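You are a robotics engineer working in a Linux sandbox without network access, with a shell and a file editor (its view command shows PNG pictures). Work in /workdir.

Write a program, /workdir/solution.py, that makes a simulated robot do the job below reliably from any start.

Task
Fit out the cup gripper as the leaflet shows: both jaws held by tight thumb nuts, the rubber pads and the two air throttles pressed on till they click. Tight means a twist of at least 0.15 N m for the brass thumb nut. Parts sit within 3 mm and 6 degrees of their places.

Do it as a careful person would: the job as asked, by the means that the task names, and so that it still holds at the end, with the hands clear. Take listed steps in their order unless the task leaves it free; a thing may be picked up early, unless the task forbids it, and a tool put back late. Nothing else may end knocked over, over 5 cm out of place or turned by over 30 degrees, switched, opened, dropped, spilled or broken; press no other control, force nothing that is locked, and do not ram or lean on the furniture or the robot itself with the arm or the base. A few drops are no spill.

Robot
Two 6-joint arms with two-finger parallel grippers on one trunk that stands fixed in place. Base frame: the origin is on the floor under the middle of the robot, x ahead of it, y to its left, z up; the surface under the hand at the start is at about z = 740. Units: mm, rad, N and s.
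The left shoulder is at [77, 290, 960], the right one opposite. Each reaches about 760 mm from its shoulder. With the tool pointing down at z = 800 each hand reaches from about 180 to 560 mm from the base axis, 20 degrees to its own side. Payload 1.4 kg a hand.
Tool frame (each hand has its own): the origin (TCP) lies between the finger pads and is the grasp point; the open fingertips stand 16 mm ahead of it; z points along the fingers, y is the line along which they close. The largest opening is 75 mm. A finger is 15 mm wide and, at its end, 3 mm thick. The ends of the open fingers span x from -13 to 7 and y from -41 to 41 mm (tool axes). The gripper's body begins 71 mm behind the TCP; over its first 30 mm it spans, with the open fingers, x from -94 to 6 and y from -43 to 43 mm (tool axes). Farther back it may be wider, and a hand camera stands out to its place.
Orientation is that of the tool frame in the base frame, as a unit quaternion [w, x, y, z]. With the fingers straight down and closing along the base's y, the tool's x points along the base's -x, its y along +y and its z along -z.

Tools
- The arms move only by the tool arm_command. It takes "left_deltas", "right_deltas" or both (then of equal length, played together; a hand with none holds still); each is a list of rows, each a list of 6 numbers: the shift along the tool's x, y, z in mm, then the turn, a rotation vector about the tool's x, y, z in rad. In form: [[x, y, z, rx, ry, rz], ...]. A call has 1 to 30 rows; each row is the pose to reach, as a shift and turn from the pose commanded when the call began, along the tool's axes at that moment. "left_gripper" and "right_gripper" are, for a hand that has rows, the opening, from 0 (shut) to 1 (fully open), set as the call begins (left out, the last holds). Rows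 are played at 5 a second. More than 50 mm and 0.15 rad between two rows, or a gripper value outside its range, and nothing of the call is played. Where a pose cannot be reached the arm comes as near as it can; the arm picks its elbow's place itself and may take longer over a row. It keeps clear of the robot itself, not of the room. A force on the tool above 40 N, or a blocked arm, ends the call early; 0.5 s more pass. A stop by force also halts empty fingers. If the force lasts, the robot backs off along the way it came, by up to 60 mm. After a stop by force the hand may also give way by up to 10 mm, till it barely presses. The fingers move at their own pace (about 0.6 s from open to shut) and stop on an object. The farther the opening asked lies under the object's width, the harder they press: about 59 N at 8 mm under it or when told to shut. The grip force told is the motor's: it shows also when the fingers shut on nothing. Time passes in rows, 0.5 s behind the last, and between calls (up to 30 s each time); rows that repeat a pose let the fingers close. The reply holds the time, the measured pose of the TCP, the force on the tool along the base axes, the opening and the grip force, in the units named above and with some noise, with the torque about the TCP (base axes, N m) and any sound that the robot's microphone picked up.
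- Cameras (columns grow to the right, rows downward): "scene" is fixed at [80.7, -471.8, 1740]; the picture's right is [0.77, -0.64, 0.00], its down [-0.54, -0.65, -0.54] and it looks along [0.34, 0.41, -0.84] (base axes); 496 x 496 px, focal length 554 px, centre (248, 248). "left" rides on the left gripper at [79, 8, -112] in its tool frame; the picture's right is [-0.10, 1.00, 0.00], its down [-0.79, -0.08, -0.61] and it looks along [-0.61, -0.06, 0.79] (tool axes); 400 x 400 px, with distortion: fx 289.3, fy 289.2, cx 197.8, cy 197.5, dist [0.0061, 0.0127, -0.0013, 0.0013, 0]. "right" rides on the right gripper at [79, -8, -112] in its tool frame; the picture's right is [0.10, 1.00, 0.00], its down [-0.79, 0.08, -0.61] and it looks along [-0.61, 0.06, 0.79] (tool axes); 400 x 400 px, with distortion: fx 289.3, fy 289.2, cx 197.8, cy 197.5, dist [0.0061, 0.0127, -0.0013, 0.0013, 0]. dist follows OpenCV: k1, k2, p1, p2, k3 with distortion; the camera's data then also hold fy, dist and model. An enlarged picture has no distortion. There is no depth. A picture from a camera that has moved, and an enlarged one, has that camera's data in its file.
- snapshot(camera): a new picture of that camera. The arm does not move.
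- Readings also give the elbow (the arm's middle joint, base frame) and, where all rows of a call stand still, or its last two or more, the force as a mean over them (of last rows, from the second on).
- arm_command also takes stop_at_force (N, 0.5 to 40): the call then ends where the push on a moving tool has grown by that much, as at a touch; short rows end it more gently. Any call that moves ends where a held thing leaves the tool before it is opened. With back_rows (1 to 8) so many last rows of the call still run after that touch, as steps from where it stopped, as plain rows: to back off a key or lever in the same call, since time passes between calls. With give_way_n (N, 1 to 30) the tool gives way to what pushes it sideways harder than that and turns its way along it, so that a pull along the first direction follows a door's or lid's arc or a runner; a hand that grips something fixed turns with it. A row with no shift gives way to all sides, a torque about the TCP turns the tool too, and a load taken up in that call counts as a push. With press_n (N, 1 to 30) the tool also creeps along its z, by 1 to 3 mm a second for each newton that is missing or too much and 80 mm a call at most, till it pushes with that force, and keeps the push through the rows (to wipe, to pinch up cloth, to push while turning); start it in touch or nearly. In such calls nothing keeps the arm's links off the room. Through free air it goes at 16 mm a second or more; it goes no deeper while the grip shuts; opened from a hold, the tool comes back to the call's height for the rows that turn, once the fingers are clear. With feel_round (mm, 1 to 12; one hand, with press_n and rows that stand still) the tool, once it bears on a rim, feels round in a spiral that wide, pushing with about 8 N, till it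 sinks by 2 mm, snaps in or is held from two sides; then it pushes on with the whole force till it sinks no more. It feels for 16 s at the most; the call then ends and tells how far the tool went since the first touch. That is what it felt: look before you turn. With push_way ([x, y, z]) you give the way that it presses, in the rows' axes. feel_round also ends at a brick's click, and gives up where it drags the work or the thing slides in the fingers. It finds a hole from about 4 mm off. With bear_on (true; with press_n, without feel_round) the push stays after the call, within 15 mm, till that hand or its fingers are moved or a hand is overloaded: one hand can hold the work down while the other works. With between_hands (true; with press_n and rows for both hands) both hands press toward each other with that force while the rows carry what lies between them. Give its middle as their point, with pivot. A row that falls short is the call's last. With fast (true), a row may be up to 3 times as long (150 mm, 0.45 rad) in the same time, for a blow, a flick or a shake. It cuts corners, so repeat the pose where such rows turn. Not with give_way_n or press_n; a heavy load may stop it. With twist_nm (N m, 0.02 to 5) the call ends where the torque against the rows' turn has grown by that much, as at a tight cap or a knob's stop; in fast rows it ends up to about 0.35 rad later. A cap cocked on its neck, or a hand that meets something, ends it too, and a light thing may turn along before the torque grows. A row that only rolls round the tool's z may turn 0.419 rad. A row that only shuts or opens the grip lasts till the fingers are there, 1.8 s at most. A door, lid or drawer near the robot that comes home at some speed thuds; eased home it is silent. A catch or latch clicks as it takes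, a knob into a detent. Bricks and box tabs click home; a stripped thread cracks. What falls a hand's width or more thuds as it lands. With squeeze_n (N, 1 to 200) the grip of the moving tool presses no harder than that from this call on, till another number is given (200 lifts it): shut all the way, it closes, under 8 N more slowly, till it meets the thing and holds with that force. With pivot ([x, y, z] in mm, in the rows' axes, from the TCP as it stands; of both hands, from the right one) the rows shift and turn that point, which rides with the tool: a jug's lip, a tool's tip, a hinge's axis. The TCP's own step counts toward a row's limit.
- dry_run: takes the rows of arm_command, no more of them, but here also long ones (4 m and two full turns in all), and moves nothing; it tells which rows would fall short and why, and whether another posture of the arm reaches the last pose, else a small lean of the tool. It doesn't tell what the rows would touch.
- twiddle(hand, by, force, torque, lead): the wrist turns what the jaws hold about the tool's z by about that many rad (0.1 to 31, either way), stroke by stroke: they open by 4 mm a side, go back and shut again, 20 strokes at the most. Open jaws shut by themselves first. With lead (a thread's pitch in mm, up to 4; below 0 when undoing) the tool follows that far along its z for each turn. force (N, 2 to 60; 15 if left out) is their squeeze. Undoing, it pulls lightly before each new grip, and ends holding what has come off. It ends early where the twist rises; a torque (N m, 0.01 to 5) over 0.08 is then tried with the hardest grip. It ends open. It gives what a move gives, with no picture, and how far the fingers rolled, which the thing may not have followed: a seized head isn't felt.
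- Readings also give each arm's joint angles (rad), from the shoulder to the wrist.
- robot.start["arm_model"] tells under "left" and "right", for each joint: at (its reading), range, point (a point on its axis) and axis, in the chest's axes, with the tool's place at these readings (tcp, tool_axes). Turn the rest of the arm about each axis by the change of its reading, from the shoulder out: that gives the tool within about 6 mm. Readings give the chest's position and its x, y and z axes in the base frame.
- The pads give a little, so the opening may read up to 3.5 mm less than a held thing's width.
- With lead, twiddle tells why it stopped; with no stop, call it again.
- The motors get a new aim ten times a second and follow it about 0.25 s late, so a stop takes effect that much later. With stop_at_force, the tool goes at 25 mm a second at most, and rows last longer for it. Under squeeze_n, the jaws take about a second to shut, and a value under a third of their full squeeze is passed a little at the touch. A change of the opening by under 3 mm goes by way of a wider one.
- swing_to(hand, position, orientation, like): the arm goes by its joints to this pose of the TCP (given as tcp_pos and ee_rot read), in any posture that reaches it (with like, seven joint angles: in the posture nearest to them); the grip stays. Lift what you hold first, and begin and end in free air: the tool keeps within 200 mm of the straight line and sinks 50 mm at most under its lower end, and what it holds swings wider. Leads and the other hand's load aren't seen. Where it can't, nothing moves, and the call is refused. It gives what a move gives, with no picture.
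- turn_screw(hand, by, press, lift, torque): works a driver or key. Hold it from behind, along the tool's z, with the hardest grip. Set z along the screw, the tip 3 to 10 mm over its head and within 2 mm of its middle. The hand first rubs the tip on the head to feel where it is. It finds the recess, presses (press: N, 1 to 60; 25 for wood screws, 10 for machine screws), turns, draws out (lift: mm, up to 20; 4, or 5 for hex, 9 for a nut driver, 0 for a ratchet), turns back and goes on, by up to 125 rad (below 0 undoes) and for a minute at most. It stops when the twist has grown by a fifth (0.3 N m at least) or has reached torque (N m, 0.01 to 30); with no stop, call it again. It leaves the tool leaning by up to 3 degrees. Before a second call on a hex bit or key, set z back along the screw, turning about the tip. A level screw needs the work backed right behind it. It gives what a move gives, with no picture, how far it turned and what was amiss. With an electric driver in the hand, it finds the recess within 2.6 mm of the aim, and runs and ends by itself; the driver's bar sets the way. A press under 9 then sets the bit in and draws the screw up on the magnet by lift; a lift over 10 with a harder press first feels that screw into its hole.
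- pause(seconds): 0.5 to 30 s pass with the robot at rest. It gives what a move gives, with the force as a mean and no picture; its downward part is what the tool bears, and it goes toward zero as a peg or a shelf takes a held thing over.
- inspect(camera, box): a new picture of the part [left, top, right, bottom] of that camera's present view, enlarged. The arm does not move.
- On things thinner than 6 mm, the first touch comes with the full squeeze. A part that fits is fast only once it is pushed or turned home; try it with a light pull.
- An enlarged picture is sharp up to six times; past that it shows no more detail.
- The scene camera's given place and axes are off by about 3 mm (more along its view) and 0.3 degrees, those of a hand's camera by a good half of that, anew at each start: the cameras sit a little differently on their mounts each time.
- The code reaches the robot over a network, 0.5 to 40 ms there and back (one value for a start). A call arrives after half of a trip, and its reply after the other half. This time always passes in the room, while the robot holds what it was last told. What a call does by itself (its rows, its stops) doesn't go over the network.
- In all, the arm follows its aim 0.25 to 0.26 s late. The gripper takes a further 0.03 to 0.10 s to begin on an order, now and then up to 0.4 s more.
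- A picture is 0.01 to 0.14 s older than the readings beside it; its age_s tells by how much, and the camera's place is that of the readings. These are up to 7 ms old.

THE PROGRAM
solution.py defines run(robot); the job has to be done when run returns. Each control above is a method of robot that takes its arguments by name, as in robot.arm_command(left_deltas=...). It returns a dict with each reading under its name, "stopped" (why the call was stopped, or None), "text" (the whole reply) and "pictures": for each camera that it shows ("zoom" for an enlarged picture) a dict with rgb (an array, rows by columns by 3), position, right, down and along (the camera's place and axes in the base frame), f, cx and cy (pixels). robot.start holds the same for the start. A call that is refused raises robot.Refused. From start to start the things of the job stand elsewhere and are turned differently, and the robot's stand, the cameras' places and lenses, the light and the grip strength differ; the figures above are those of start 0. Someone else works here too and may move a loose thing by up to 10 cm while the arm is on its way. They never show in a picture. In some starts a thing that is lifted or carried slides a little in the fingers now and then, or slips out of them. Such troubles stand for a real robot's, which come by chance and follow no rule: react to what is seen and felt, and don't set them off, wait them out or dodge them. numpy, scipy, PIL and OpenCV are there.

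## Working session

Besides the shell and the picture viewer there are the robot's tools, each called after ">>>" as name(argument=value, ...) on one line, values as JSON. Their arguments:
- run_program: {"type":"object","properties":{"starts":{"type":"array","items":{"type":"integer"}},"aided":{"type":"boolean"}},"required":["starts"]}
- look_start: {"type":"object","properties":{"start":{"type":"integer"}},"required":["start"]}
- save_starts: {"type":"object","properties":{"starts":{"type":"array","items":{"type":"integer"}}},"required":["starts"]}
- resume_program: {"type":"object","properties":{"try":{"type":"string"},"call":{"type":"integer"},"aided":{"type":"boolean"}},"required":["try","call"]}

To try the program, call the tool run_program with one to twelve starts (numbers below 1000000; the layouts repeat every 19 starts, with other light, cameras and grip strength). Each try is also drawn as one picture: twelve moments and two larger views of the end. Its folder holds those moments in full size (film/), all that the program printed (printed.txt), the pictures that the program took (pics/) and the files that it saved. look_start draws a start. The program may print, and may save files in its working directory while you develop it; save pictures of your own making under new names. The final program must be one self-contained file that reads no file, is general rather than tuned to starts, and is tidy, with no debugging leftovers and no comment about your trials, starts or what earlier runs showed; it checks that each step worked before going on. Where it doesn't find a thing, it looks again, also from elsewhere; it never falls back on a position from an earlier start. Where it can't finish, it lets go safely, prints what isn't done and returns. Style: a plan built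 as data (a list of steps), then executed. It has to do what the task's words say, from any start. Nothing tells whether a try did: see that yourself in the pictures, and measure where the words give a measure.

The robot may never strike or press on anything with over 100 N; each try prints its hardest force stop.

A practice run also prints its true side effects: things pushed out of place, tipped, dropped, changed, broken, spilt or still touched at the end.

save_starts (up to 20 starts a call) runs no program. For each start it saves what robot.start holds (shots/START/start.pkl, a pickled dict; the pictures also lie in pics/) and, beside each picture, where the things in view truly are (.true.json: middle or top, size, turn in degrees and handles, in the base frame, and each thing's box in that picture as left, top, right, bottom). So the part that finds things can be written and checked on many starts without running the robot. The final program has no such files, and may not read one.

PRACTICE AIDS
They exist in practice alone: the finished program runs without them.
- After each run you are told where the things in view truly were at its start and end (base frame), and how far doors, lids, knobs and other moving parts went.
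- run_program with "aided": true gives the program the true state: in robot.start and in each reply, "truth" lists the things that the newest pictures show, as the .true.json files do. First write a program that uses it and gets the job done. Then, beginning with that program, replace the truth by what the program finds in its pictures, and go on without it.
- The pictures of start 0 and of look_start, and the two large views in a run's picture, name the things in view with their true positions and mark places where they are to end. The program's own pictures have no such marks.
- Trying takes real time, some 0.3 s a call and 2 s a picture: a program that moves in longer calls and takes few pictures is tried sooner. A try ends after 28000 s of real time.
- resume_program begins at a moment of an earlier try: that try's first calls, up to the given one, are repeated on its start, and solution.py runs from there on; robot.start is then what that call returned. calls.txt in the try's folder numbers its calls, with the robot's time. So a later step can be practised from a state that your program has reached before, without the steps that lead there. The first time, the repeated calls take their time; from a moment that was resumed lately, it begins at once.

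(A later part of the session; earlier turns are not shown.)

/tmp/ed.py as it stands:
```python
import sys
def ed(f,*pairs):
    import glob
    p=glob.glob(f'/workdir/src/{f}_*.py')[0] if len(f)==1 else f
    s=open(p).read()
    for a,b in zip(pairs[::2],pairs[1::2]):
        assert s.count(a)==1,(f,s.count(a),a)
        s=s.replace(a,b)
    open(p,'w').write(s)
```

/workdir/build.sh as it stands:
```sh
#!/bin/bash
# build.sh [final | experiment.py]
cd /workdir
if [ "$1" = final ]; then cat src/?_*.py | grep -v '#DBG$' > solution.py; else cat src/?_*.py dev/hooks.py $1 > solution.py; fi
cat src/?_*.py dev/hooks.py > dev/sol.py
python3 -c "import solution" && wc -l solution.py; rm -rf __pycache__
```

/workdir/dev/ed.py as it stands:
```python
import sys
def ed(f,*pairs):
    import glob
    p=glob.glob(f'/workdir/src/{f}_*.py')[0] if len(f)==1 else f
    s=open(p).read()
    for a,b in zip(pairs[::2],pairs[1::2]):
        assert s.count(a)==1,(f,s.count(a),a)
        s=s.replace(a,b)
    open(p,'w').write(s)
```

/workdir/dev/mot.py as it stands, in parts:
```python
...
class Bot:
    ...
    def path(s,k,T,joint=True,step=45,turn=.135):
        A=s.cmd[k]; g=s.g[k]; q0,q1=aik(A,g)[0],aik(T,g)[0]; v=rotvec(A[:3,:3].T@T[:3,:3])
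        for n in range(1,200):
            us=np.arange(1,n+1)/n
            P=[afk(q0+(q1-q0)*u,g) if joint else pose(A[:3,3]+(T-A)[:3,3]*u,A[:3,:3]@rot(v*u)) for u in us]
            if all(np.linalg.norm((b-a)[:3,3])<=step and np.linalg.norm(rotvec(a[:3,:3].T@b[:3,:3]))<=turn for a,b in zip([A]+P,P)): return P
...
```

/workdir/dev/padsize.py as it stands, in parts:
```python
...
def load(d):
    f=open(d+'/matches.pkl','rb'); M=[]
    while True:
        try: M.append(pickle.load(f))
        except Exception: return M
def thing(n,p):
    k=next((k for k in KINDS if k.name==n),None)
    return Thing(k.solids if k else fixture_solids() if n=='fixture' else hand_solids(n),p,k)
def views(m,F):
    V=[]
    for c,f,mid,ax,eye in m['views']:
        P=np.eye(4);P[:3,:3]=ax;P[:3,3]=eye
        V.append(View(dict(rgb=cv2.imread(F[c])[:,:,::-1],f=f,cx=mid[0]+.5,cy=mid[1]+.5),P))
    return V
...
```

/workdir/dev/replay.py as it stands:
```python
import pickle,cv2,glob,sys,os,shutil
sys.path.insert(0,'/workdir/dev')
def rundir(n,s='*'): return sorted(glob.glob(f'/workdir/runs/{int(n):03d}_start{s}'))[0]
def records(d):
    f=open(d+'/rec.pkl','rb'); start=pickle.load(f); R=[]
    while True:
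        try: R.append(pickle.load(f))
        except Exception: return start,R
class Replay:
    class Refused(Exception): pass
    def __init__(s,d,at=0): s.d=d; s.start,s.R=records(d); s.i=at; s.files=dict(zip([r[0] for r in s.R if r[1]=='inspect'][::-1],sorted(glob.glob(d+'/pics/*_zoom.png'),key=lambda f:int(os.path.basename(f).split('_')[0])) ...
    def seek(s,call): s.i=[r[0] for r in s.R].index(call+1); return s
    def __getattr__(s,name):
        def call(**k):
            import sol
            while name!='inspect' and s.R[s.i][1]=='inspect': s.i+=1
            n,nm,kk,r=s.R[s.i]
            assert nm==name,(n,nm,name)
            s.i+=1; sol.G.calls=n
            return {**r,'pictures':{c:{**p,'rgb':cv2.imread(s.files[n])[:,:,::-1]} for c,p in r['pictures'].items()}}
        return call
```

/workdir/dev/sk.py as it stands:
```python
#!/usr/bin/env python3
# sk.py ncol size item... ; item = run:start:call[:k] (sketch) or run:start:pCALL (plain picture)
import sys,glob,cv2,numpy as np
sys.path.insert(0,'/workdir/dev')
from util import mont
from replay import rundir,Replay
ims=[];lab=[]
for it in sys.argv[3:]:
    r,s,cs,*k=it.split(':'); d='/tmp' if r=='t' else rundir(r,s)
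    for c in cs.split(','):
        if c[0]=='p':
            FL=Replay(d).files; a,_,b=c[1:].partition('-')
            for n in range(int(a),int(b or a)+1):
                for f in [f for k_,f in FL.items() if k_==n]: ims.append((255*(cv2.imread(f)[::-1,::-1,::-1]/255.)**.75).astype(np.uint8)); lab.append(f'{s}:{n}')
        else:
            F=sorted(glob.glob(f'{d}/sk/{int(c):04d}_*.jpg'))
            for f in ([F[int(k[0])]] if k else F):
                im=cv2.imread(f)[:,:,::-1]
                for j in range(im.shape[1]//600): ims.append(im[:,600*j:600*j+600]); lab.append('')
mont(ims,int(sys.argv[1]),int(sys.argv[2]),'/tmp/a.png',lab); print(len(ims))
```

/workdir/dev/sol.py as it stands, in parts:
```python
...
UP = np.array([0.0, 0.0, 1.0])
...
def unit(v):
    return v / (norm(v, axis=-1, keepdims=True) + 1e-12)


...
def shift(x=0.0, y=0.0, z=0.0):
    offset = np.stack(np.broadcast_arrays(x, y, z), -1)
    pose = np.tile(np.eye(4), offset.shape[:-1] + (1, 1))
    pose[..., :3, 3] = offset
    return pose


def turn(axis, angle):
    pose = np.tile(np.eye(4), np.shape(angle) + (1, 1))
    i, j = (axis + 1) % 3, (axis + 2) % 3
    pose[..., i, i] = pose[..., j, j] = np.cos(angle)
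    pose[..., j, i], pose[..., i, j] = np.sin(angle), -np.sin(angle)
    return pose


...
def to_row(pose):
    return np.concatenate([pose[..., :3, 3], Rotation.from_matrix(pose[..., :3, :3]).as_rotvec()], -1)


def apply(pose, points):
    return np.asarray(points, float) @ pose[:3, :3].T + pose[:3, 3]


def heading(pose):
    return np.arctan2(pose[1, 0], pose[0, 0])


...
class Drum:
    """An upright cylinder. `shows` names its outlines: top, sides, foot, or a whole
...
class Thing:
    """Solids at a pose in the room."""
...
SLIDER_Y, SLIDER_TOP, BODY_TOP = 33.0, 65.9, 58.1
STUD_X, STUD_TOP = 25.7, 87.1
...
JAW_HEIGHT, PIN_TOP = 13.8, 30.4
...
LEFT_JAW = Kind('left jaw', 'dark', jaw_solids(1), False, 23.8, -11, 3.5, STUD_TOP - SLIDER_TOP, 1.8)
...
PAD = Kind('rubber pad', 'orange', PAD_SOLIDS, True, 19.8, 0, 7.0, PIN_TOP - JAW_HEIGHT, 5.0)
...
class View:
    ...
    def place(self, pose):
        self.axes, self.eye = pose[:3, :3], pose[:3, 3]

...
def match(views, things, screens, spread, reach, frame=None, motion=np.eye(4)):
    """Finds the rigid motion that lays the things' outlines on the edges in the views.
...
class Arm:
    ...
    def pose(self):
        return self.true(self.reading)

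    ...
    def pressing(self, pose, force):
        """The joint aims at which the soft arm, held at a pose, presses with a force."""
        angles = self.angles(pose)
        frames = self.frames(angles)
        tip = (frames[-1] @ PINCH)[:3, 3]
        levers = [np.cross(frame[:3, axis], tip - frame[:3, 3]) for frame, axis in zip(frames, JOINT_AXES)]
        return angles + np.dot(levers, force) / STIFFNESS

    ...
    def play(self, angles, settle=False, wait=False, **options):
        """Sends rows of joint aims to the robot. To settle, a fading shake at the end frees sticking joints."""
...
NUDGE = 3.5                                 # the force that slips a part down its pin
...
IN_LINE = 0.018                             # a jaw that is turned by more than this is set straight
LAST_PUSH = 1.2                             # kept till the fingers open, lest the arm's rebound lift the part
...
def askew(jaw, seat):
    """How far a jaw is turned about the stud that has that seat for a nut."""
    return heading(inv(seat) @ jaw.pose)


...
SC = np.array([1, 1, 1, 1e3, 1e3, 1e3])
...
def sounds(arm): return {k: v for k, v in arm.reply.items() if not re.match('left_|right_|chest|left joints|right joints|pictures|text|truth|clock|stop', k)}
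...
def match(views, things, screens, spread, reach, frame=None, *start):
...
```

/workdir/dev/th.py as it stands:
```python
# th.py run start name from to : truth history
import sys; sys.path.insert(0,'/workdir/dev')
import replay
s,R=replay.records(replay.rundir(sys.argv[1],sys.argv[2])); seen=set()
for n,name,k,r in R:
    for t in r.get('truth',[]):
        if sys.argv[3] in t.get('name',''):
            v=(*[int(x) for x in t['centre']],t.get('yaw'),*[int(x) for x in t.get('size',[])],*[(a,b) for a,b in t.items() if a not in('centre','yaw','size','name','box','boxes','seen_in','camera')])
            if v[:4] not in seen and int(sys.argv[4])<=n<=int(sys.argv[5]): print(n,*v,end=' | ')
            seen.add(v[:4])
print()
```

```bash
cd /workdir && cat > dev/padsize3.py <<'EOF'
import sys; sys.path.insert(0,'/workdir/dev')
from padsize import *
from multiprocessing import Pool
def one(d):
    s=int(d.split('start')[1]); R=Replay(d); out=[]; M=load(d); sp=(3,3,3,.006,.006,.006)
    I=[i for i,m in enumerate(M) if 'leave' in m['by'] and 'measure' in m['by'] and m['things'][0][0] in('rubber pad','blue throttle','red throttle')]
    IP=[i for i in I if M[i]['things'][0][0]=='rubber pad']
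    if not I: return '',[]
    i=IP[-1]; m,b=M[i],M[i-1]; V=views(m,R.files); T=[thing(*t) for t in b['things']]; S=[thing(*m['screens'][0]),thing(*m['things'][0])]
    r=match(V,T[:1],S+T[1:],sp,2,shift(*S[1].centre))
    for v in V:
        P=np.eye(4);P[:3,:3]=v.axes;P[:3,3]=v.eye; v.place(inv(r.motion)@P)
    new={}; txt=''; nomi={}
    for t in T:
        if t.kind and 'jaw' in t.kind.name:
            nom=T[0].pose@shift(STUD_X,SLIDER_Y*(1 if t.kind is LEFT_JAW else -1),SLIDER_TOP); nomi[t.kind.name]=nom
            q=match(V,[Thing(t.solids,nom)],S+[u for u in T if u is not t],(.3,.4,.1,.002,.002,.03),2)
            new[t.kind.name]=q.motion@nom
            f=lambda p:' '.join(f'{x:5.1f}' for x in (to_row(inv(nom)@p)*SC)[[0,1,2,5]])
            txt+=f'[{f(t.pose)} ->{f(new[t.kind.name])}] '
    res=[]
    for i in I:
        m,b=M[i],M[i-1]; V=views(m,R.files); T=[thing(*t) for t in b['things']]; S=[thing(*m['screens'][0])]
        pad=thing(*m['things'][0]); ray=unit(pad.centre-V[0].eye); P=(apply(m['m'][0],pad.centre)-pad.centre)@ray
        row=[P]
        for J in (nomi,new):
            r=match(V,[Thing(t.solids,J.get(t.kind and t.kind.name,t.pose)) for t in T],S+[pad],sp,2,shift(*pad.centre))
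            row+=[P-(apply(r.motion,pad.centre)-pad.centre)@ray]
        res.append([pad.kind is PAD]+row)
    return f'{s:3d}({s%19:2d}) '+txt+' '.join(f'{r[3]:4.1f}' for r in res),res
if __name__=='__main__':
    D=sorted([d for r in (30,33,36) for d in glob.glob(f'/workdir/runs/{r:03d}_*')],key=lambda d:int(d.split('start')[1])%19); A=[]
    for l,r in Pool(6).map(one,D): print(l); A+=r
    A=np.array(A,float)
    for k in (1,0): print(A[A[:,0]==k,1:].mean(0),A[A[:,0]==k,1:].std(0))
EOF
OMP_NUM_THREADS=1 python3 dev/padsize3.py 2>&1 | cut -c1-200
```

```text
133( 0) [  0.3  -0.5  -0.1   3.8 ->  1.0  -0.1  -0.0   5.8] [  0.2   0.4  -0.3  -4.3 ->  0.3  -0.5  -0.1  -4.3]  1.4  1.6  1.4  2.3 -0.2 -0.1
134( 1) [  0.2  -0.4  -0.3   1.4 ->  0.8  -0.1  -0.1   1.2] [  0.5  -0.6  -0.0   4.1 ->  0.5  -0.6   0.0  -1.3]  1.1  0.9  1.0  0.7 -0.4  0.3
 59( 2) [  0.3  -0.4  -0.5   5.9 ->  0.8   0.4   0.0   8.9] [  0.1  -0.5  -0.1  -0.2 ->  0.4  -0.5  -0.1  -2.5]  1.1  1.7  0.5  0.6  0.2 -0.4
135( 2) [  0.4  -0.3  -0.5   3.2 ->  0.8  -0.0  -0.0   3.9] [  0.5  -0.9  -0.3   3.4 ->  0.6  -0.1   0.0   2.4]  0.9  1.4  0.1 -0.3 -0.0 -1.1
 41( 3) [  0.3   0.2  -0.0  10.8 ->  1.1   0.7  -0.0  14.1] [ -0.0   0.3  -0.1   0.9 ->  0.4  -0.3  -0.0   1.3]  1.9  1.8  1.1  1.1 -0.2 -0.0
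 98( 3) [  0.2  -0.4   0.0   2.3 ->  0.9  -0.2   0.0  -0.2] [  0.4   0.7  -0.3   0.6 ->  0.4  -0.4  -0.1  -3.0]  2.1  1.8  2.2  2.5 -0.4 -0.1
 60( 3) [  0.6   0.0  -0.3   7.1 ->  1.0   0.6  -0.0  11.0] [  0.2   0.2  -0.3   7.8 ->  0.5  -0.3   0.0   3.7]  2.9  1.8  1.3  1.1 -0.1  0.4
 79( 3) [  0.2  -0.3  -0.0   3.5 ->  0.8   0.1  -0.0   2.8] [  0.2   0.3  -0.2  -3.2 ->  0.3  -0.4  -0.1  -3.3]  2.3  1.6  1.6  1.7 -0.7 -0.4
117( 3) [  0.4  -0.4   0.1   3.2 ->  0.8   0.2  -0.0   3.9] [ -0.0   0.2  -0.1  -6.5 ->  0.3  -0.6  -0.1  -5.2]  2.5  1.5  0.8  0.1 -0.4 -0.2
136( 3) [  0.3  -0.1  -0.1   9.6 ->  0.9   0.2  -0.1   8.5] [  0.4   0.4  -0.3  -2.7 ->  0.3  -0.4  -0.1  -3.8]  2.3  2.1  2.0  2.3 -0.3 -0.4  0.2  0.0
 23( 4) [  0.1  -0.3  -0.4   3.5 ->  0.8  -0.1  -0.1   1.8] [  0.2  -0.1  -0.1   0.9 ->  0.4  -0.5   0.0  -3.2]  1.6  2.0  1.5  1.4 -0.3  0.2
 61( 4) [ -0.1  -0.1  -0.2   3.7 ->  0.7  -0.1  -0.1   2.4] [  0.0  -0.1  -0.2   1.6 ->  0.4  -0.2   0.0  -2.2]  1.3  0.2  1.5  1.5 -0.3 -1.0
137( 4) [  0.0  -0.2  -0.4   1.6 ->  0.7  -0.1  -0.1   2.5] [  0.1  -0.2  -0.2   1.2 ->  0.4  -0.3   0.0   0.3]  1.2  1.0  1.2  1.1 -0.1 -0.0
 24( 5) [  0.6  -0.0  -0.6  -4.0 ->  0.9   0.6  -0.0   1.4] [  0.2   0.3  -0.7  -4.1 ->  0.2  -0.4  -0.0  -2.0]  1.0  1.6  1.0  1.5 -0.5  0.3
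 43( 5) [  0.4  -0.5  -0.4   2.0 ->  0.7   0.1  -0.0   4.2] [  0.2   0.3  -0.5   3.7 ->  0.2  -0.3  -0.1   0.0]  1.5  1.6  0.8  1.1 -0.4  0.2
138( 5) [  0.0  -0.3  -0.2   1.4 ->  0.7  -0.0  -0.1   2.2] [  0.3   0.5  -0.5  -6.1 ->  0.3  -0.4  -0.1  -5.6]  1.6  1.6  1.3  2.1 -0.7  0.1
 44( 6) [  0.5  -0.1  -0.4   4.3 ->  0.9   0.4  -0.1   7.0] [  0.5  -0.6  -0.2   4.5 ->  0.3  -0.2  -0.1  -5.2]  0.6 -0.4 -0.3 -1.2 -0.4 -0.2
 63( 6) [  0.1  -0.2  -0.2   1.5 ->  0.9   0.1  -0.1   2.7] [ -0.0  -0.5   0.0  -4.4 ->  0.4  -0.5  -0.1  -7.5]  1.5  1.4  0.8  1.1 -0.7 -0.3
 45( 7) [ -0.3  -0.1  -0.1  -0.7 ->  0.7   0.3  -0.0   5.8] [  0.4   0.5  -0.3  -8.0 ->  0.3  -0.4  -0.1  -6.6]  1.8  1.5  1.9  2.4 -0.0 -0.2
 64( 7) [  0.1  -0.5  -0.2  -1.1 ->  0.7   0.2  -0.0   2.6] [  0.5   0.4  -0.4  -3.4 ->  0.4  -0.4  -0.0  -1.4]  1.9  1.8  1.3  1.6  0.3 -0.1
 46( 8) [  0.2  -0.8  -0.1   0.8 ->  0.6  -0.9  -0.0  -1.5] [  0.3   0.7  -0.3  -1.5 ->  0.1  -0.4  -0.1  -0.5]  1.6  2.0  1.3  1.5 -0.2 -0.2
 47( 9) [  0.1  -0.3  -0.2   2.3 ->  0.8   1.0   0.0  11.7] [  0.1   0.1  -0.4  -3.0 ->  0.3  -0.6  -0.1  -9.2]  0.9  2.7  1.3  1.9 -0.3 -0.4

123( 9) [  0.3  -0.4  -0.2   3.8 ->  0.6   0.2  -0.0   4.5] [  0.3   0.3  -0.3  -7.8 ->  0.2  -0.7  -0.1  -7.1]  0.7  3.1  1.7  0.8  0.7 -0.4 -0.4
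 67(10) [  0.6  -0.5  -0.5   8.3 -> -0.3   0.4  -0.1   7.7] [  0.2  -1.0   0.0  -0.5 ->  0.2  -0.6   0.0  -2.9]  1.5  1.1  0.5  1.1  0.1 -0.0
 49(11) [  0.2   0.4  -0.2  -1.8 ->  0.9  -0.4  -0.0   3.8] [  0.3   0.2  -0.2  -1.9 ->  0.6  -0.4  -0.0  -4.5]  1.9  2.2  1.3 -0.2 -0.2 -0.0
125(11) [  0.4   0.7  -0.2  -2.0 ->  0.8  -0.2  -0.1   3.4] [  0.3   0.2  -0.3  -6.7 ->  0.4  -0.4  -0.1  -7.8]  1.8  2.0  1.6  1.9 -0.0  0.0
 50(12) [  0.4  -0.2  -0.4   5.3 ->  0.6  -0.0  -0.1   2.4] [  0.6   0.1  -0.1  -0.7 ->  0.4   0.3  -0.1  -0.3]  1.2  1.4  0.6  0.8 -0.3 -0.2
 32(13) [  0.7  -0.4  -0.4   4.6 ->  0.9  -0.0  -0.0   4.3] [  0.3   0.4  -0.5  -2.0 ->  0.4  -0.3   0.0   0.8]  1.4  1.4  0.7  1.4 -0.7 -0.1
 37(18) [  0.4  -0.5  -0.3   4.3 ->  0.7  -0.0  -0.1   2.4] [  0.8   0.3  -0.3  -4.6 ->  0.6  -0.6  -0.0  -6.0]  1.8  1.9  1.2  1.5 -0.3 -0.1
132(18) [  0.6  -0.1  -0.4   2.5 ->  1.0   0.4  -0.0   2.0] [  0.3   0.4  -0.4  -5.8 ->  0.2  -0.6  -0.1  -4.4]  1.3  2.1  3.1  0.5 -0.6 -0.5
[1.76 1.35 1.39] [1.1  0.8  0.69]
[-0.18 -0.19 -0.21] [0.29 0.29 0.3 ]
```

```bash
cd /workdir && cat > dev/padsize4.py <<'EOF'
import sys; sys.path.insert(0,'/workdir/dev')
from padsize import *
from multiprocessing import Pool
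def pads(k): return [Drum(0,0,9.89*k,0,14,'orange','sides foot',48,.4),Drum(0,0,9.89*k,10,25.7*k,'orange','top sides',48,2.4)]
VAR=[('meas',0,1),('yaw',0,1),('yaw',0,.992),('yaw',.5,.992),('yaw',0,.988),('nom',0,.992)]
def one(d):
    R=Replay(d); M=load(d); sp=(3,3,3,.006,.006,.006); res=[]
    for i,m in enumerate(M):
        if not('leave' in m['by'] and 'measure' in m['by'] and m['things'][0][0]=='rubber pad'): continue
        b=M[i-1]; row=[]
        for mode,dx,k in VAR:
            V=views(m,R.files); T=[thing(*t) for t in b['things']]; S=[thing(*m['screens'][0])]; pad=thing(*m['things'][0])
            for t in [t for t in T if t.kind and 'jaw' in t.kind.name]:
                side=1 if t.kind is LEFT_JAW else -1; nom=T[0].pose@shift(STUD_X+dx,SLIDER_Y*side,SLIDER_TOP)
                new={'meas':t.pose,'nom':nom,'yaw':nom@turn(Z,heading(inv(nom)@t.pose))}[mode]
                for u in T+[pad]:
                    if u.kind is PAD and (inv(T[0].pose)@u.pose)[1,3]*side>0: u.pose=new@inv(t.pose)@u.pose; u.solids=pads(k)
                t.pose=new
            r=match(V,T,S+[pad],sp,2,shift(*pad.centre)); seat=r.motion@pad.pose
            q=match(V,[Thing(pad.solids,seat)],S,(3,3,3,.02,.02,.01),4)
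            row.append((inv(T[0].pose)@q.motion@seat-inv(T[0].pose)@seat)[:3,3])
        res.append(row)
    return res
if __name__=='__main__':
    D=[d for r in (30,33,36) for d in glob.glob(f'/workdir/runs/{r:03d}_*')]
    A=np.array(sum(Pool(6).map(one,D),[]))
    for j,v in enumerate(VAR): print(v,A[:,j].mean(0),A[:,j].std(0),np.percentile(norm(A[:,j,:2],axis=1),[50,90,100]))
EOF
OMP_NUM_THREADS=1 python3 dev/padsize4.py 2>&1 | cut -c1-200
```

```text
('meas', 0, 1) [ 1.15 -0.71 -1.28] [0.87 0.62 0.77] [1.31 2.55 5.  ]
('yaw', 0, 1) [ 1.03 -0.65 -1.23] [0.61 0.47 0.5 ] [1.25 2.12 3.89]
('yaw', 0, 0.992) [ 0.23 -0.19 -0.32] [0.6  0.35 0.51] [0.44 1.26 2.94]
('yaw', 0.5, 0.992) [ 0.09 -0.18 -0.27] [0.58 0.35 0.49] [0.43 1.23 2.95]
('yaw', 0, 0.988) [-0.17  0.05  0.13] [0.6  0.33 0.51] [0.52 1.07 2.48]
('nom', 0, 0.992) [ 0.03 -0.1  -0.16] [0.55 0.26 0.47] [0.38 0.95 1.74]
```

```bash
cd /workdir && grep -n -E "SETBACK|CHECKPOINT|HEARD" runs/036_start136/notes.txt | cut -c1-260
```

```text
19:[48 52s] CHECKPOINT begin left jaw
48:[90 121s] CHECKPOINT begin right jaw
57:[108 152s] HEARD thud
59:[108 152s] SETBACK stopped in row 10 (left hand): the held thing left the tool; the commanded pose is now the measured one [('carry_out', 1725), ('seat_jaw', 1481), ('bring', 1438), ('fetch', 1347), ('set_down', 1319), ('travel', 858), ('move', 841), ('play
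60:[112 155s] CHECKPOINT begin right jaw
108:[187 314s] CHECKPOINT begin left thumb nut
184:[275 531s] CHECKPOINT near
199:[332 598s] CHECKPOINT begin right thumb nut
212:[350 625s] SETBACK stopped in row 5 (right hand): the force on the tool passed its limit at 40 N (the readings are from after the stop); the commanded pose is now the measured one [('carry_out', 1725), ('screw_on', 1625), ('start_nut', 1552), ('bring', 144
215:[359 636s] SETBACK stopped in row 1 (right hand): the held thing left the tool; the commanded pose is now the measured one [('set_down', 1322), ('move', 841), ('play', 835), ('call', 679)]
216:[363 640s] CHECKPOINT begin right thumb nut
298:[466 874s] CHECKPOINT near
321:[557 976s] CHECKPOINT begin right inner pad
338:[578 1008s] HEARD snap
343:[583 1013s] CHECKPOINT begin right outer pad
367:[611 1056s] HEARD snap
372:[616 1061s] CHECKPOINT begin left inner pad
386:[643 1102s] HEARD snap
391:[648 1106s] CHECKPOINT begin left outer pad
411:[674 1153s] HEARD snap
416:[679 1158s] CHECKPOINT begin blue throttle
442:[719 1228s] HEARD snap
447:[724 1232s] CHECKPOINT begin red throttle
465:[751 1275s] HEARD snap
467:[752 1277s] HEARD pop
471:[756 1280s] SETBACK the red throttle does not sit right [('carry_out', 1725), ('press_on', 1524), ('leave', 1465)]
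472:[760 1286s] CHECKPOINT begin red throttle
483:[772 1305s] HEARD snap
485:[773 1306s] HEARD pop
489:[777 1309s] SETBACK the red throttle has come off its click again [('carry_out', 1725), ('press_on', 1526)]
490:[781 1314s] CHECKPOINT begin red throttle
495:[789 1328s] HEARD snap
500:[795 1335s] CHECKPOINT end
```

```bash
cd /workdir && sed -i "s/^VAR=.*/VAR=[('nom',0,.992),('half',0,.992),('dead',0,.992),('dead',0,.991)]/; s/new={'meas':t.pose,/a=heading(inv(nom)@t.pose); new={'half':nom@turn(Z,a\/2),'dead':nom@turn(Z,a-np.clip(a,-.006,.006)),'meas':t.pose,/" dev/padsize4.py && OMP_NUM_THREADS=1 python3 dev/padsize4.py; sed -n 199,232p runs/036_start136/notes.txt | cut -c1-330; sed -n 212p runs/036_start136/notes.txt | cut -c230-; python3 dev/th.py 36 136 'nut' 340 365;  sed -n 447,500p runs/036_start136/notes.txt | grep -v -E "pick|held" | cut -c1-150
```

```text
('nom', 0, 0.992) [ 0.03 -0.1  -0.16] [0.55 0.26 0.47] [0.38 0.95 1.74]
('half', 0, 0.992) [ 0.12 -0.14 -0.25] [0.55 0.26 0.46] [0.4  0.99 2.22]
('dead', 0, 0.992) [ 0.04 -0.11 -0.18] [0.54 0.25 0.46] [0.38 0.94 1.77]
('dead', 0, 0.991) [-0.06 -0.05 -0.07] [0.54 0.25 0.46] [0.38 0.96 1.84]
[332 598s] CHECKPOINT begin right thumb nut
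[336 604s] leg thumb nut [177.75   9.03] 9.025 right tilt 0.83 at [ 0.    0.   12.68] 21.4 from [ 517.69 -303.91  740.08] -0.058 0.01 to [632.49 -23.13 819.7 ] 1.031 0.0 True
[338 608s] pick 0 miss [ -0.18  -1.76 -26.37] part [ 516.8  -304.95  738.93   -0.01   -0.     -0.06]
[340 612s] pick 1 miss [-1.27  0.01  1.35] part [ 516.32 -305.03  739.8    -0.01    0.     -0.06]
[341 613s] gripped 20.6 49.9
[343 614s] held 0.868 0.934 [ 0.68  0.19 -0.22 -0.18 -1.62  0.04]
[346 619s] bearings 0.78 700 [1.17 1.89 1.7 ] [-0.62 -2.64  2.41]
[346 619s] held 0.868 0.854 [-0.   -0.   -0.01 -0.01  0.17  0.01]
[346 619s] sight [-4.61 -2.02 19.11  3.33  1.98 -6.48] F [0.8 0.1 1.1]
[349 623s] bearings 0.81 599 [ 0.87 -1.67  0.06] [ 0.37 -2.4  -1.92]
[349 623s] held 0.834 0.861 [-0.12 -0.07  0.01 -2.78  1.33  1.59]
[349 623s] sight [-0.68  1.64 15.08  2.4   6.23  3.78] F [-2.2 -0.8 -0.2]
[350 625s] trouble stopped in row 5 (right hand): the force on the tool passed its limit at 40 N (the readings are from after the stop); the commanded pose is now the measured one None
[350 625s] SETBACK stopped in row 5 (right hand): the force on the tool passed its limit at 40 N (the readings are from after the stop); the commanded pose is now the measured one [('carry_out', 1725), ('screw_on', 1625), ('start_nut', 1552), ('bring', 1443), ('slip_on', 1408), ('lower', 1387), ('play', 835), ('call', 679)]
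[353 628s] pull [-1.72 -0.84 18.72] [ 0.1 -0.6 -1.1]
[359 636s] trouble stopped in row 1 (right hand): the held thing left the tool; the commanded pose is now the measured one None
[359 636s] SETBACK stopped in row 1 (right hand): the held thing left the tool; the commanded pose is now the measured one [('set_down', 1322), ('move', 841), ('play', 835), ('call', 679)]
[363 640s] CHECKPOINT begin right thumb nut
[368 645s] bearings 0.89 706 [-0.14 -0.25  0.66] [-1.54  0.71 -3.05]
[368 645s] on seat None
[374 654s] found thumb nut [387.4  138.07 747.62] 0.005 lean 0.04
[377 659s] leg thumb nut [11.65  8.67] 8.667 right tilt 0.83 at [ 0.    0.   12.68] 21.4 from [387.2  137.32 740.86] 0.528 0.042 to [632.49 -23.13 819.7 ] 1.031 0.0 True
[380 667s] pick 0 miss [  5.1    1.68 -26.15] part [391.9  138.44 743.01   0.01  -0.     0.53]
[382 670s] pick 1 miss [-1.88  1.15  0.53] part [390.47 138.68 743.75   0.    -0.     0.53]
[384 673s] pick 2 miss [-0.15  1.03 -0.42] part [390.45 139.05 743.61   0.    -0.     0.53]
[385 674s] gripped 20.1 50.5
[387 675s] held 0.868 0.868 [ 0.01  0.01  0.03  0.   -0.23 -0.  ]
[390 680s] bearings 0.79 616 [2.51 0.25 2.08] [-0.57 -4.47 -1.78]
[390 680s] held 0.828 0.795 [-0.    0.   -0.01 -0.    0.07  0.  ]
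[390 680s] sight [-3.4   2.77 13.74  9.53 15.08 -6.82] F [ 1.1  0.3 -0.1]
[393 684s] bearings 0.81 593 [-0.74  1.48 -0.17] [0.29 1.62 3.27]
[393 684s] held 0.861 0.828 [ 0.    0.01  0.    0.01  0.02 -0.  ]
[393 684s] sight [-2.54  0.1  13.85  8.25 10.3  -4.17] F [-2.2 -0.6 -0.8]
[396 687s] bearings 0.79 611 [ 0.07 -0.42  0.53] [ 3.44 -1.91 -1.73]
_nut', 1552), ('bring', 1443), ('slip_on', 1408), ('lower', 1387), ('play', 835), ('call', 679)]
341 533 -297 747 63.0 21 22 14 ('tilt', 0) ('foot_top_z', [740.0, 754.0]) | 342 529 -298 765 63.0 21 22 14 ('tilt', 1) ('foot_top_z', [758.0, 772.0]) | 344 637 -18 846 124.0 21 22 14 ('tilt', 1) ('foot_top_z', [839.0, 853.0]) | 347 636 -13 842 125.0 21 22 14 ('tilt', 1) ('foot_top_z', [835.0, 849.0]) | 350 638 -13 834 125.0 21 22 14 ('tilt', 2) ('foot_top_z', [827.0, 842.0]) | 353 635 -14 852 125.0 21 22 14 ('tilt', 1) ('foot_top_z', [845.0, 860.0]) | 354 631 -15 879 124.0 21 22 14 ('tilt', 1) ('foot_top_z', [872.0, 887.0]) | 355 631 -15 885 124.0 21 22 14 ('tilt', 1) ('foot_top_z', [877.0, 892.0]) | 356 629 -16 883 124.0 21 22 14 ('tilt', 1) ('foot_top_z', [876.0, 891.0]) | 357 397 152 750 -28.0 21 22 14 ('tilt', 44) ('foot_top_z', [735.0, 766.0]) | 358 395 151 751 -31.0 21 22 14 ('tilt', 40) ('foot_top_z', [735.0, 766.0]) | 359 394 144 747 -53.0 21 22 14 ('tilt', 0) ('foot_top_z', [740.0, 754.0]) | 
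[724 1232s] CHECKPOINT begin red throttle
[729 1242s] leg red throttle [400.41  14.58] 14.576 right tilt 0.958 at [ 0.    0.   18.56] 17.6 from [ 751.65 -239.61  740.12] 0.082 0.013 to [684.48
[739 1259s] gripped 17.1 50.2
[744 1264s] bearings 0.81 582 [0.81 0.76 2.28] [-3.53 -2.9  -1.64]
[744 1264s] sight [-2.44 -0.49 24.36 -0.45 20.57  7.22] F [1.6 1.2 0.1]
[747 1268s] bearings 0.83 599 [-0.51 -0.25 -0.04] [ 1.93 -0.25 -1.08]
[747 1268s] sight [-1.76  0.35 13.43 -0.03  0.8   3.59] F [ 1.   0.7 -0.2]
[748 1272s] lower 3.0 3.5 [ 0.27  0.4  -1.15  1.04 -1.36 -0.08] F [-2.6 -1.2  2.9]
[750 1272s] bearings 0.75 560 [-0.83 -0.18 -2.37] [-1.8   6.64 -1.12]
[750 1272s] sight [ 1.1   0.15  1.25 -0.61 -8.13  1.05] F [-2.6 -1.2  2.9]
[751 1275s] HEARD snap
[751 1275s] lower 0 6.5 [  1.12   1.48  -1.6    9.59 -10.77  -2.64] F [-1.2 -0.2  7.1]
[752 1277s] HEARD pop
[752 1277s] eased [  2.16   0.66   1.91   9.81 -20.12  -3.27] F [-6.5 -3.3  1.9]
[756 1280s] bearings 0.79 538 [0.96 0.89 2.41] [-0.64 -6.74  2.18]
[756 1280s] seated [ 0.2  -0.11  1.27 -1.69 -9.74  0.03]
[756 1280s] SETBACK the red throttle does not sit right [('carry_out', 1725), ('press_on', 1524), ('leave', 1465)]
[760 1286s] CHECKPOINT begin red throttle
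[763 1289s] search 0.678 -> 0.704
[763 1289s] bearings 0.7 1255 [-4.15 -0.65  1.58] [-3.93  0.58 -6.97]
[763 1289s] on seat [  0.48   0.8    0.9   15.34 -27.48   0.13]
[763 1289s] leg red throttle [122.33   6.88] 6.885 right tilt 0.873 at [ 0.    0.   18.66] 17.6 from [684.98 -23.19 802.9 ] 0.507 0.031 to [684.98 -23
[766 1294s] bearings 0.81 612 [ 2.36 -1.43  1.95] [-3.88 -1.79 -6.65]
[769 1302s] lower 3.0 3.5 [ 0.28  0.06 -1.42 -3.44 -5.72  1.71] F [-5.9 -3.2  1.2]
[771 1302s] bearings 0.85 544 [-1.07  1.29 -1.78] [2.15 5.38 1.14]
[771 1302s] search 0.761 -> 0.797
[771 1302s] sight [-0.2   0.07  1.03  5.38 23.47 -5.99] F [-5.9 -3.2  1.2]
[772 1305s] HEARD snap
[772 1305s] lower 0 6.5 [-0.77  1.78 -2.26  3.03 -6.33  1.98] F [-4.2 -0.9  7.7]
[773 1306s] HEARD pop
[773 1306s] eased [  1.09   2.25   1.63   2.49 -21.07   0.27] F [7.3 3.6 2. ]
[777 1309s] bearings 0.8 527 [-0.41  1.43  2.09] [-2.11 -5.7   2.3 ]
[777 1309s] seated [ 0.28 -0.16 -0.11 -1.58  0.32  0.03]
[777 1309s] SETBACK the red throttle has come off its click again [('carry_out', 1725), ('press_on', 1526)]
[781 1314s] CHECKPOINT begin red throttle
[784 1317s] bearings 0.69 1257 [-1.62  0.4   0.86] [-2.75  0.92 -3.45]
[784 1317s] on seat [ -0.11  -0.01   0.14  10.21 -25.35  -0.37]
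[784 1317s] leg red throttle [121.62   7.8 ] 7.801 right tilt 0.873 at [ 0.    0.   18.66] 17.6 from [684.37 -24.   802.14] 0.507 0.027 to [684.37 -24
[787 1322s] bearings 0.8 613 [ 2.33 -0.78  1.95] [-3.46 -2.93 -5.49]
[789 1328s] HEARD snap
[790 1331s] lower 3.0 3.5 [-0.06  1.98 -0.64 -6.35 -6.87  7.34] F [7.3 3.5 2.6]
[791 1332s] eased [ -0.23   1.83  -0.86  -9.36 -10.76   6.71] F [-8.8 -5.4  0.6]
[795 1335s] bearings 0.83 600 [-0.34  1.34  1.24] [ 2.34 -0.98  0.2 ]
[795 1335s] seated [ 0.14 -0.06  0.03 -3.62 -5.08 -0.01]
[795 1335s] CHECKPOINT end
```

```bash
cd /workdir && python3 - <<'EOF'
import sys; sys.path.insert(0,'dev')
import replay, numpy as np
s,R=replay.records(replay.rundir('36','136'))
for n,name,k,r in R:
    if 347<=n<=363 and name!='inspect':
        rows=k.get('right_deltas') or k.get('left_deltas')
        print(n,name,r.get('clock'),'R' if 'right_deltas' in k else 'L', rows and (len(rows),np.round(rows[-1],2)),k.get('position'),r['right_tcp_pos'],r['right_force'],r['right_width'],r['right_joint angles'])
EOF
python3 dev/sk.py 3 400 36:136:p349,p358,p368
```

```text
347 arm_command 622.9 R (11, array([ 1.  ,  0.28,  3.82, -0.  , -0.  , -0.  ])) None [634.9, -8.3, 864.8] [-2.2, -0.8, -0.2] 20.6 [0.389, 1.119, 0.0, 0.752, 0.511, 1.126, -0.532]
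350 arm_command 625.0 R (12, array([ 4.036e+01,  1.053e+01,  1.471e+01, -3.000e-02,  8.000e-02,
        4.000e-02])) None [636.1, -7.9, 857.8] [3.6, 1.1, -0.5] 20.6 [0.389, 1.122, 0.0, 0.775, 0.478, 1.127, -0.532]
351 arm_command 625.9 L (1, array([ 0., -0.,  0., -0.,  0., -0.])) None [635.8, -7.6, 857.4] [2.0, 0.4, -0.1] 20.6 [0.391, 1.124, 0.0, 0.775, 0.48, 1.126, -0.532]
352 arm_command 626.6 L (1, array([-0.03, -0.14,  0.  ,  0.  , -0.  ,  0.  ])) None [635.8, -7.6, 857.3] [0.7, 1.4, -0.1] 20.6 [0.391, 1.124, 0.0, 0.775, 0.48, 1.126, -0.532]
353 arm_command 628.3 R (6, array([-18.39,  -1.32, -16.18,  -0.  ,   0.  ,  -0.  ])) None [633.8, -8.6, 875.9] [0.1, -0.6, -1.1] 20.6 [0.389, 1.112, 0.0, 0.719, 0.555, 1.126, -0.532]
354 arm_command 629.9 R (5, array([-1.699e+01,  8.000e-01, -2.059e+01, -0.000e+00,  1.000e-02,
        0.000e+00])) None [629.2, -9.4, 903.0] [-2.0, -2.0, -0.5] 20.6 [0.391, 1.093, 0.0, 0.642, 0.658, 1.127, -0.532]
355 arm_command 630.6 R (1, array([-0.03,  1.64, -0.11, -0.  ,  0.01,  0.  ])) None [629.6, -8.1, 908.7] [8.3, 4.0, 1.1] 20.6 [0.393, 1.094, 0.0, 0.623, 0.67, 1.127, -0.529]
356 swing_to 631.4 L None [629.0750974627344, -9.439687144509719, 908.4490581657554] [628.1, -10.1, 906.2] [-2.3, -0.8, -1.0] 20.6 [0.391, 1.098, 0.0, 0.618, 0.686, 1.127, -0.531]
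357 arm_command 634.9 R (15, array([ 5.2680e+01,  3.1414e+02,  8.4520e+01, -2.0000e-02, -4.0000e-02,
        1.0000e-02])) None [374.2, 164.2, 794.9] [-0.8, -0.4, 1.2] 0.0 [0.97, 0.799, 0.0, 1.719, -0.271, 1.524, -0.108]
359 arm_command 635.6 R (14, array([17.82,  1.21, 14.78, -0.  , -0.  , -0.  ])) None [374.5, 164.1, 795.2] [-0.6, 0.4, 0.3] 0.0 [0.97, 0.799, 0.0, 1.719, -0.269, 1.524, -0.108]
360 arm_command 636.3 L (1, array([ 0., -0.,  0.,  0.,  0.,  0.])) None [374.5, 164.0, 795.1] [-0.5, 1.2, -0.1] 0.0 [0.97, 0.799, 0.0, 1.719, -0.269, 1.524, -0.108]
361 arm_command 637.0 L (1, array([-0., -0.,  0., -0., -0., -0.])) None [374.5, 164.0, 795.1] [0.3, -0.1, -0.7] 0.0 [0.97, 0.799, 0.0, 1.719, -0.269, 1.524, -0.108]
362 arm_command 638.0 R (1, array([-0.,  0., -0.,  0., -0.,  0.])) None [374.7, 163.9, 795.1] [0.0, 0.0, -0.8] 40.0 [0.969, 0.799, 0.0, 1.719, -0.269, 1.524, -0.108]
363 arm_command 640.5 R (10, array([-87.79,  -6.39, -72.61,   0.  ,  -0.  ,   0.  ])) None [373.0, 161.7, 904.4] [-2.2, -3.8, -0.5] 40.0 [0.969, 0.578, 0.0, 1.6, 0.08, 1.522, -0.11]
3
```

View /tmp/a.png

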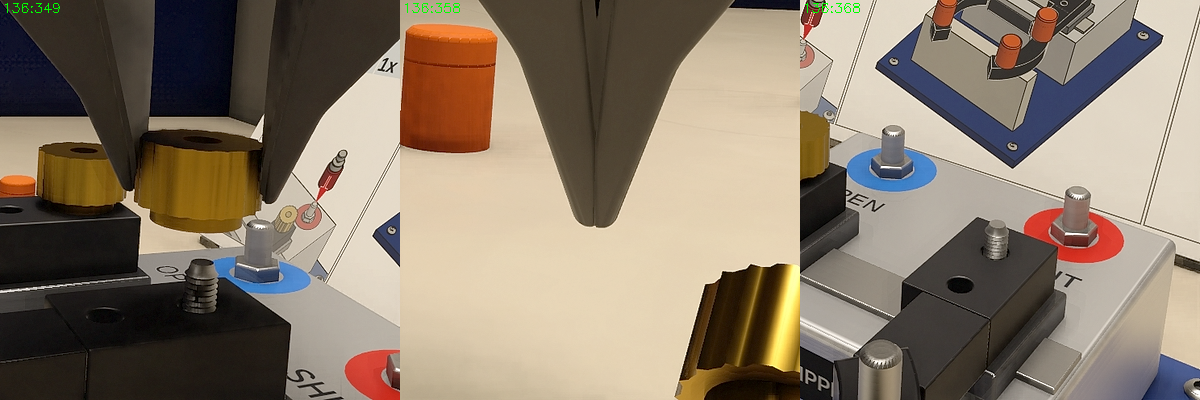

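```bash
cd /workdir && python3 - <<'EOF'
import sys; sys.path.insert(0,'dev')
from ed import ed
ed('b',"""[Drum(0, 0, 9.89, 0, 14, 'orange', 'sides foot', 48, 0.4),
              Drum(0, 0, 9.89, 10, 25.7, 'orange',""","""[Drum(0, 0, 9.81, 0, 14, 'orange', 'sides foot', 48, 0.4),
              Drum(0, 0, 9.81, 10, 25.5, 'orange',""")
ed('f',"""                bench.fast += [jaw, nut]
                return
""","""                jaw.pose = clamped(jaw, seat)
                bench.fast += [jaw, nut]
                return
""","""def measure_jaw(""",'''def clamped(jaw, seat):
    """A jaw's pose under its tight nut: the stud fixes its place, and only a marked turn is believed."""
    angle = askew(jaw, seat)
    return seat @ shift(z=-JAW_HEIGHT) @ turn(Z, angle - np.clip(angle, -IN_LINE / 3, IN_LINE / 3))


def measure_jaw(''',
"""    arm.play([arm.pressing(arm.pose, -less * UP) for less in np.linspace(force - 1, LAST_PUSH, int(force))])
""","""    last = min(LAST_PUSH * (1 + bench.link.sounds.count('pop')), NUDGE - 1)
    arm.play([arm.pressing(arm.pose, -less * UP) for less in np.linspace(force - 1, last, int(force))])
""")
EOF
./build.sh
```

```text
1811 solution.py
```

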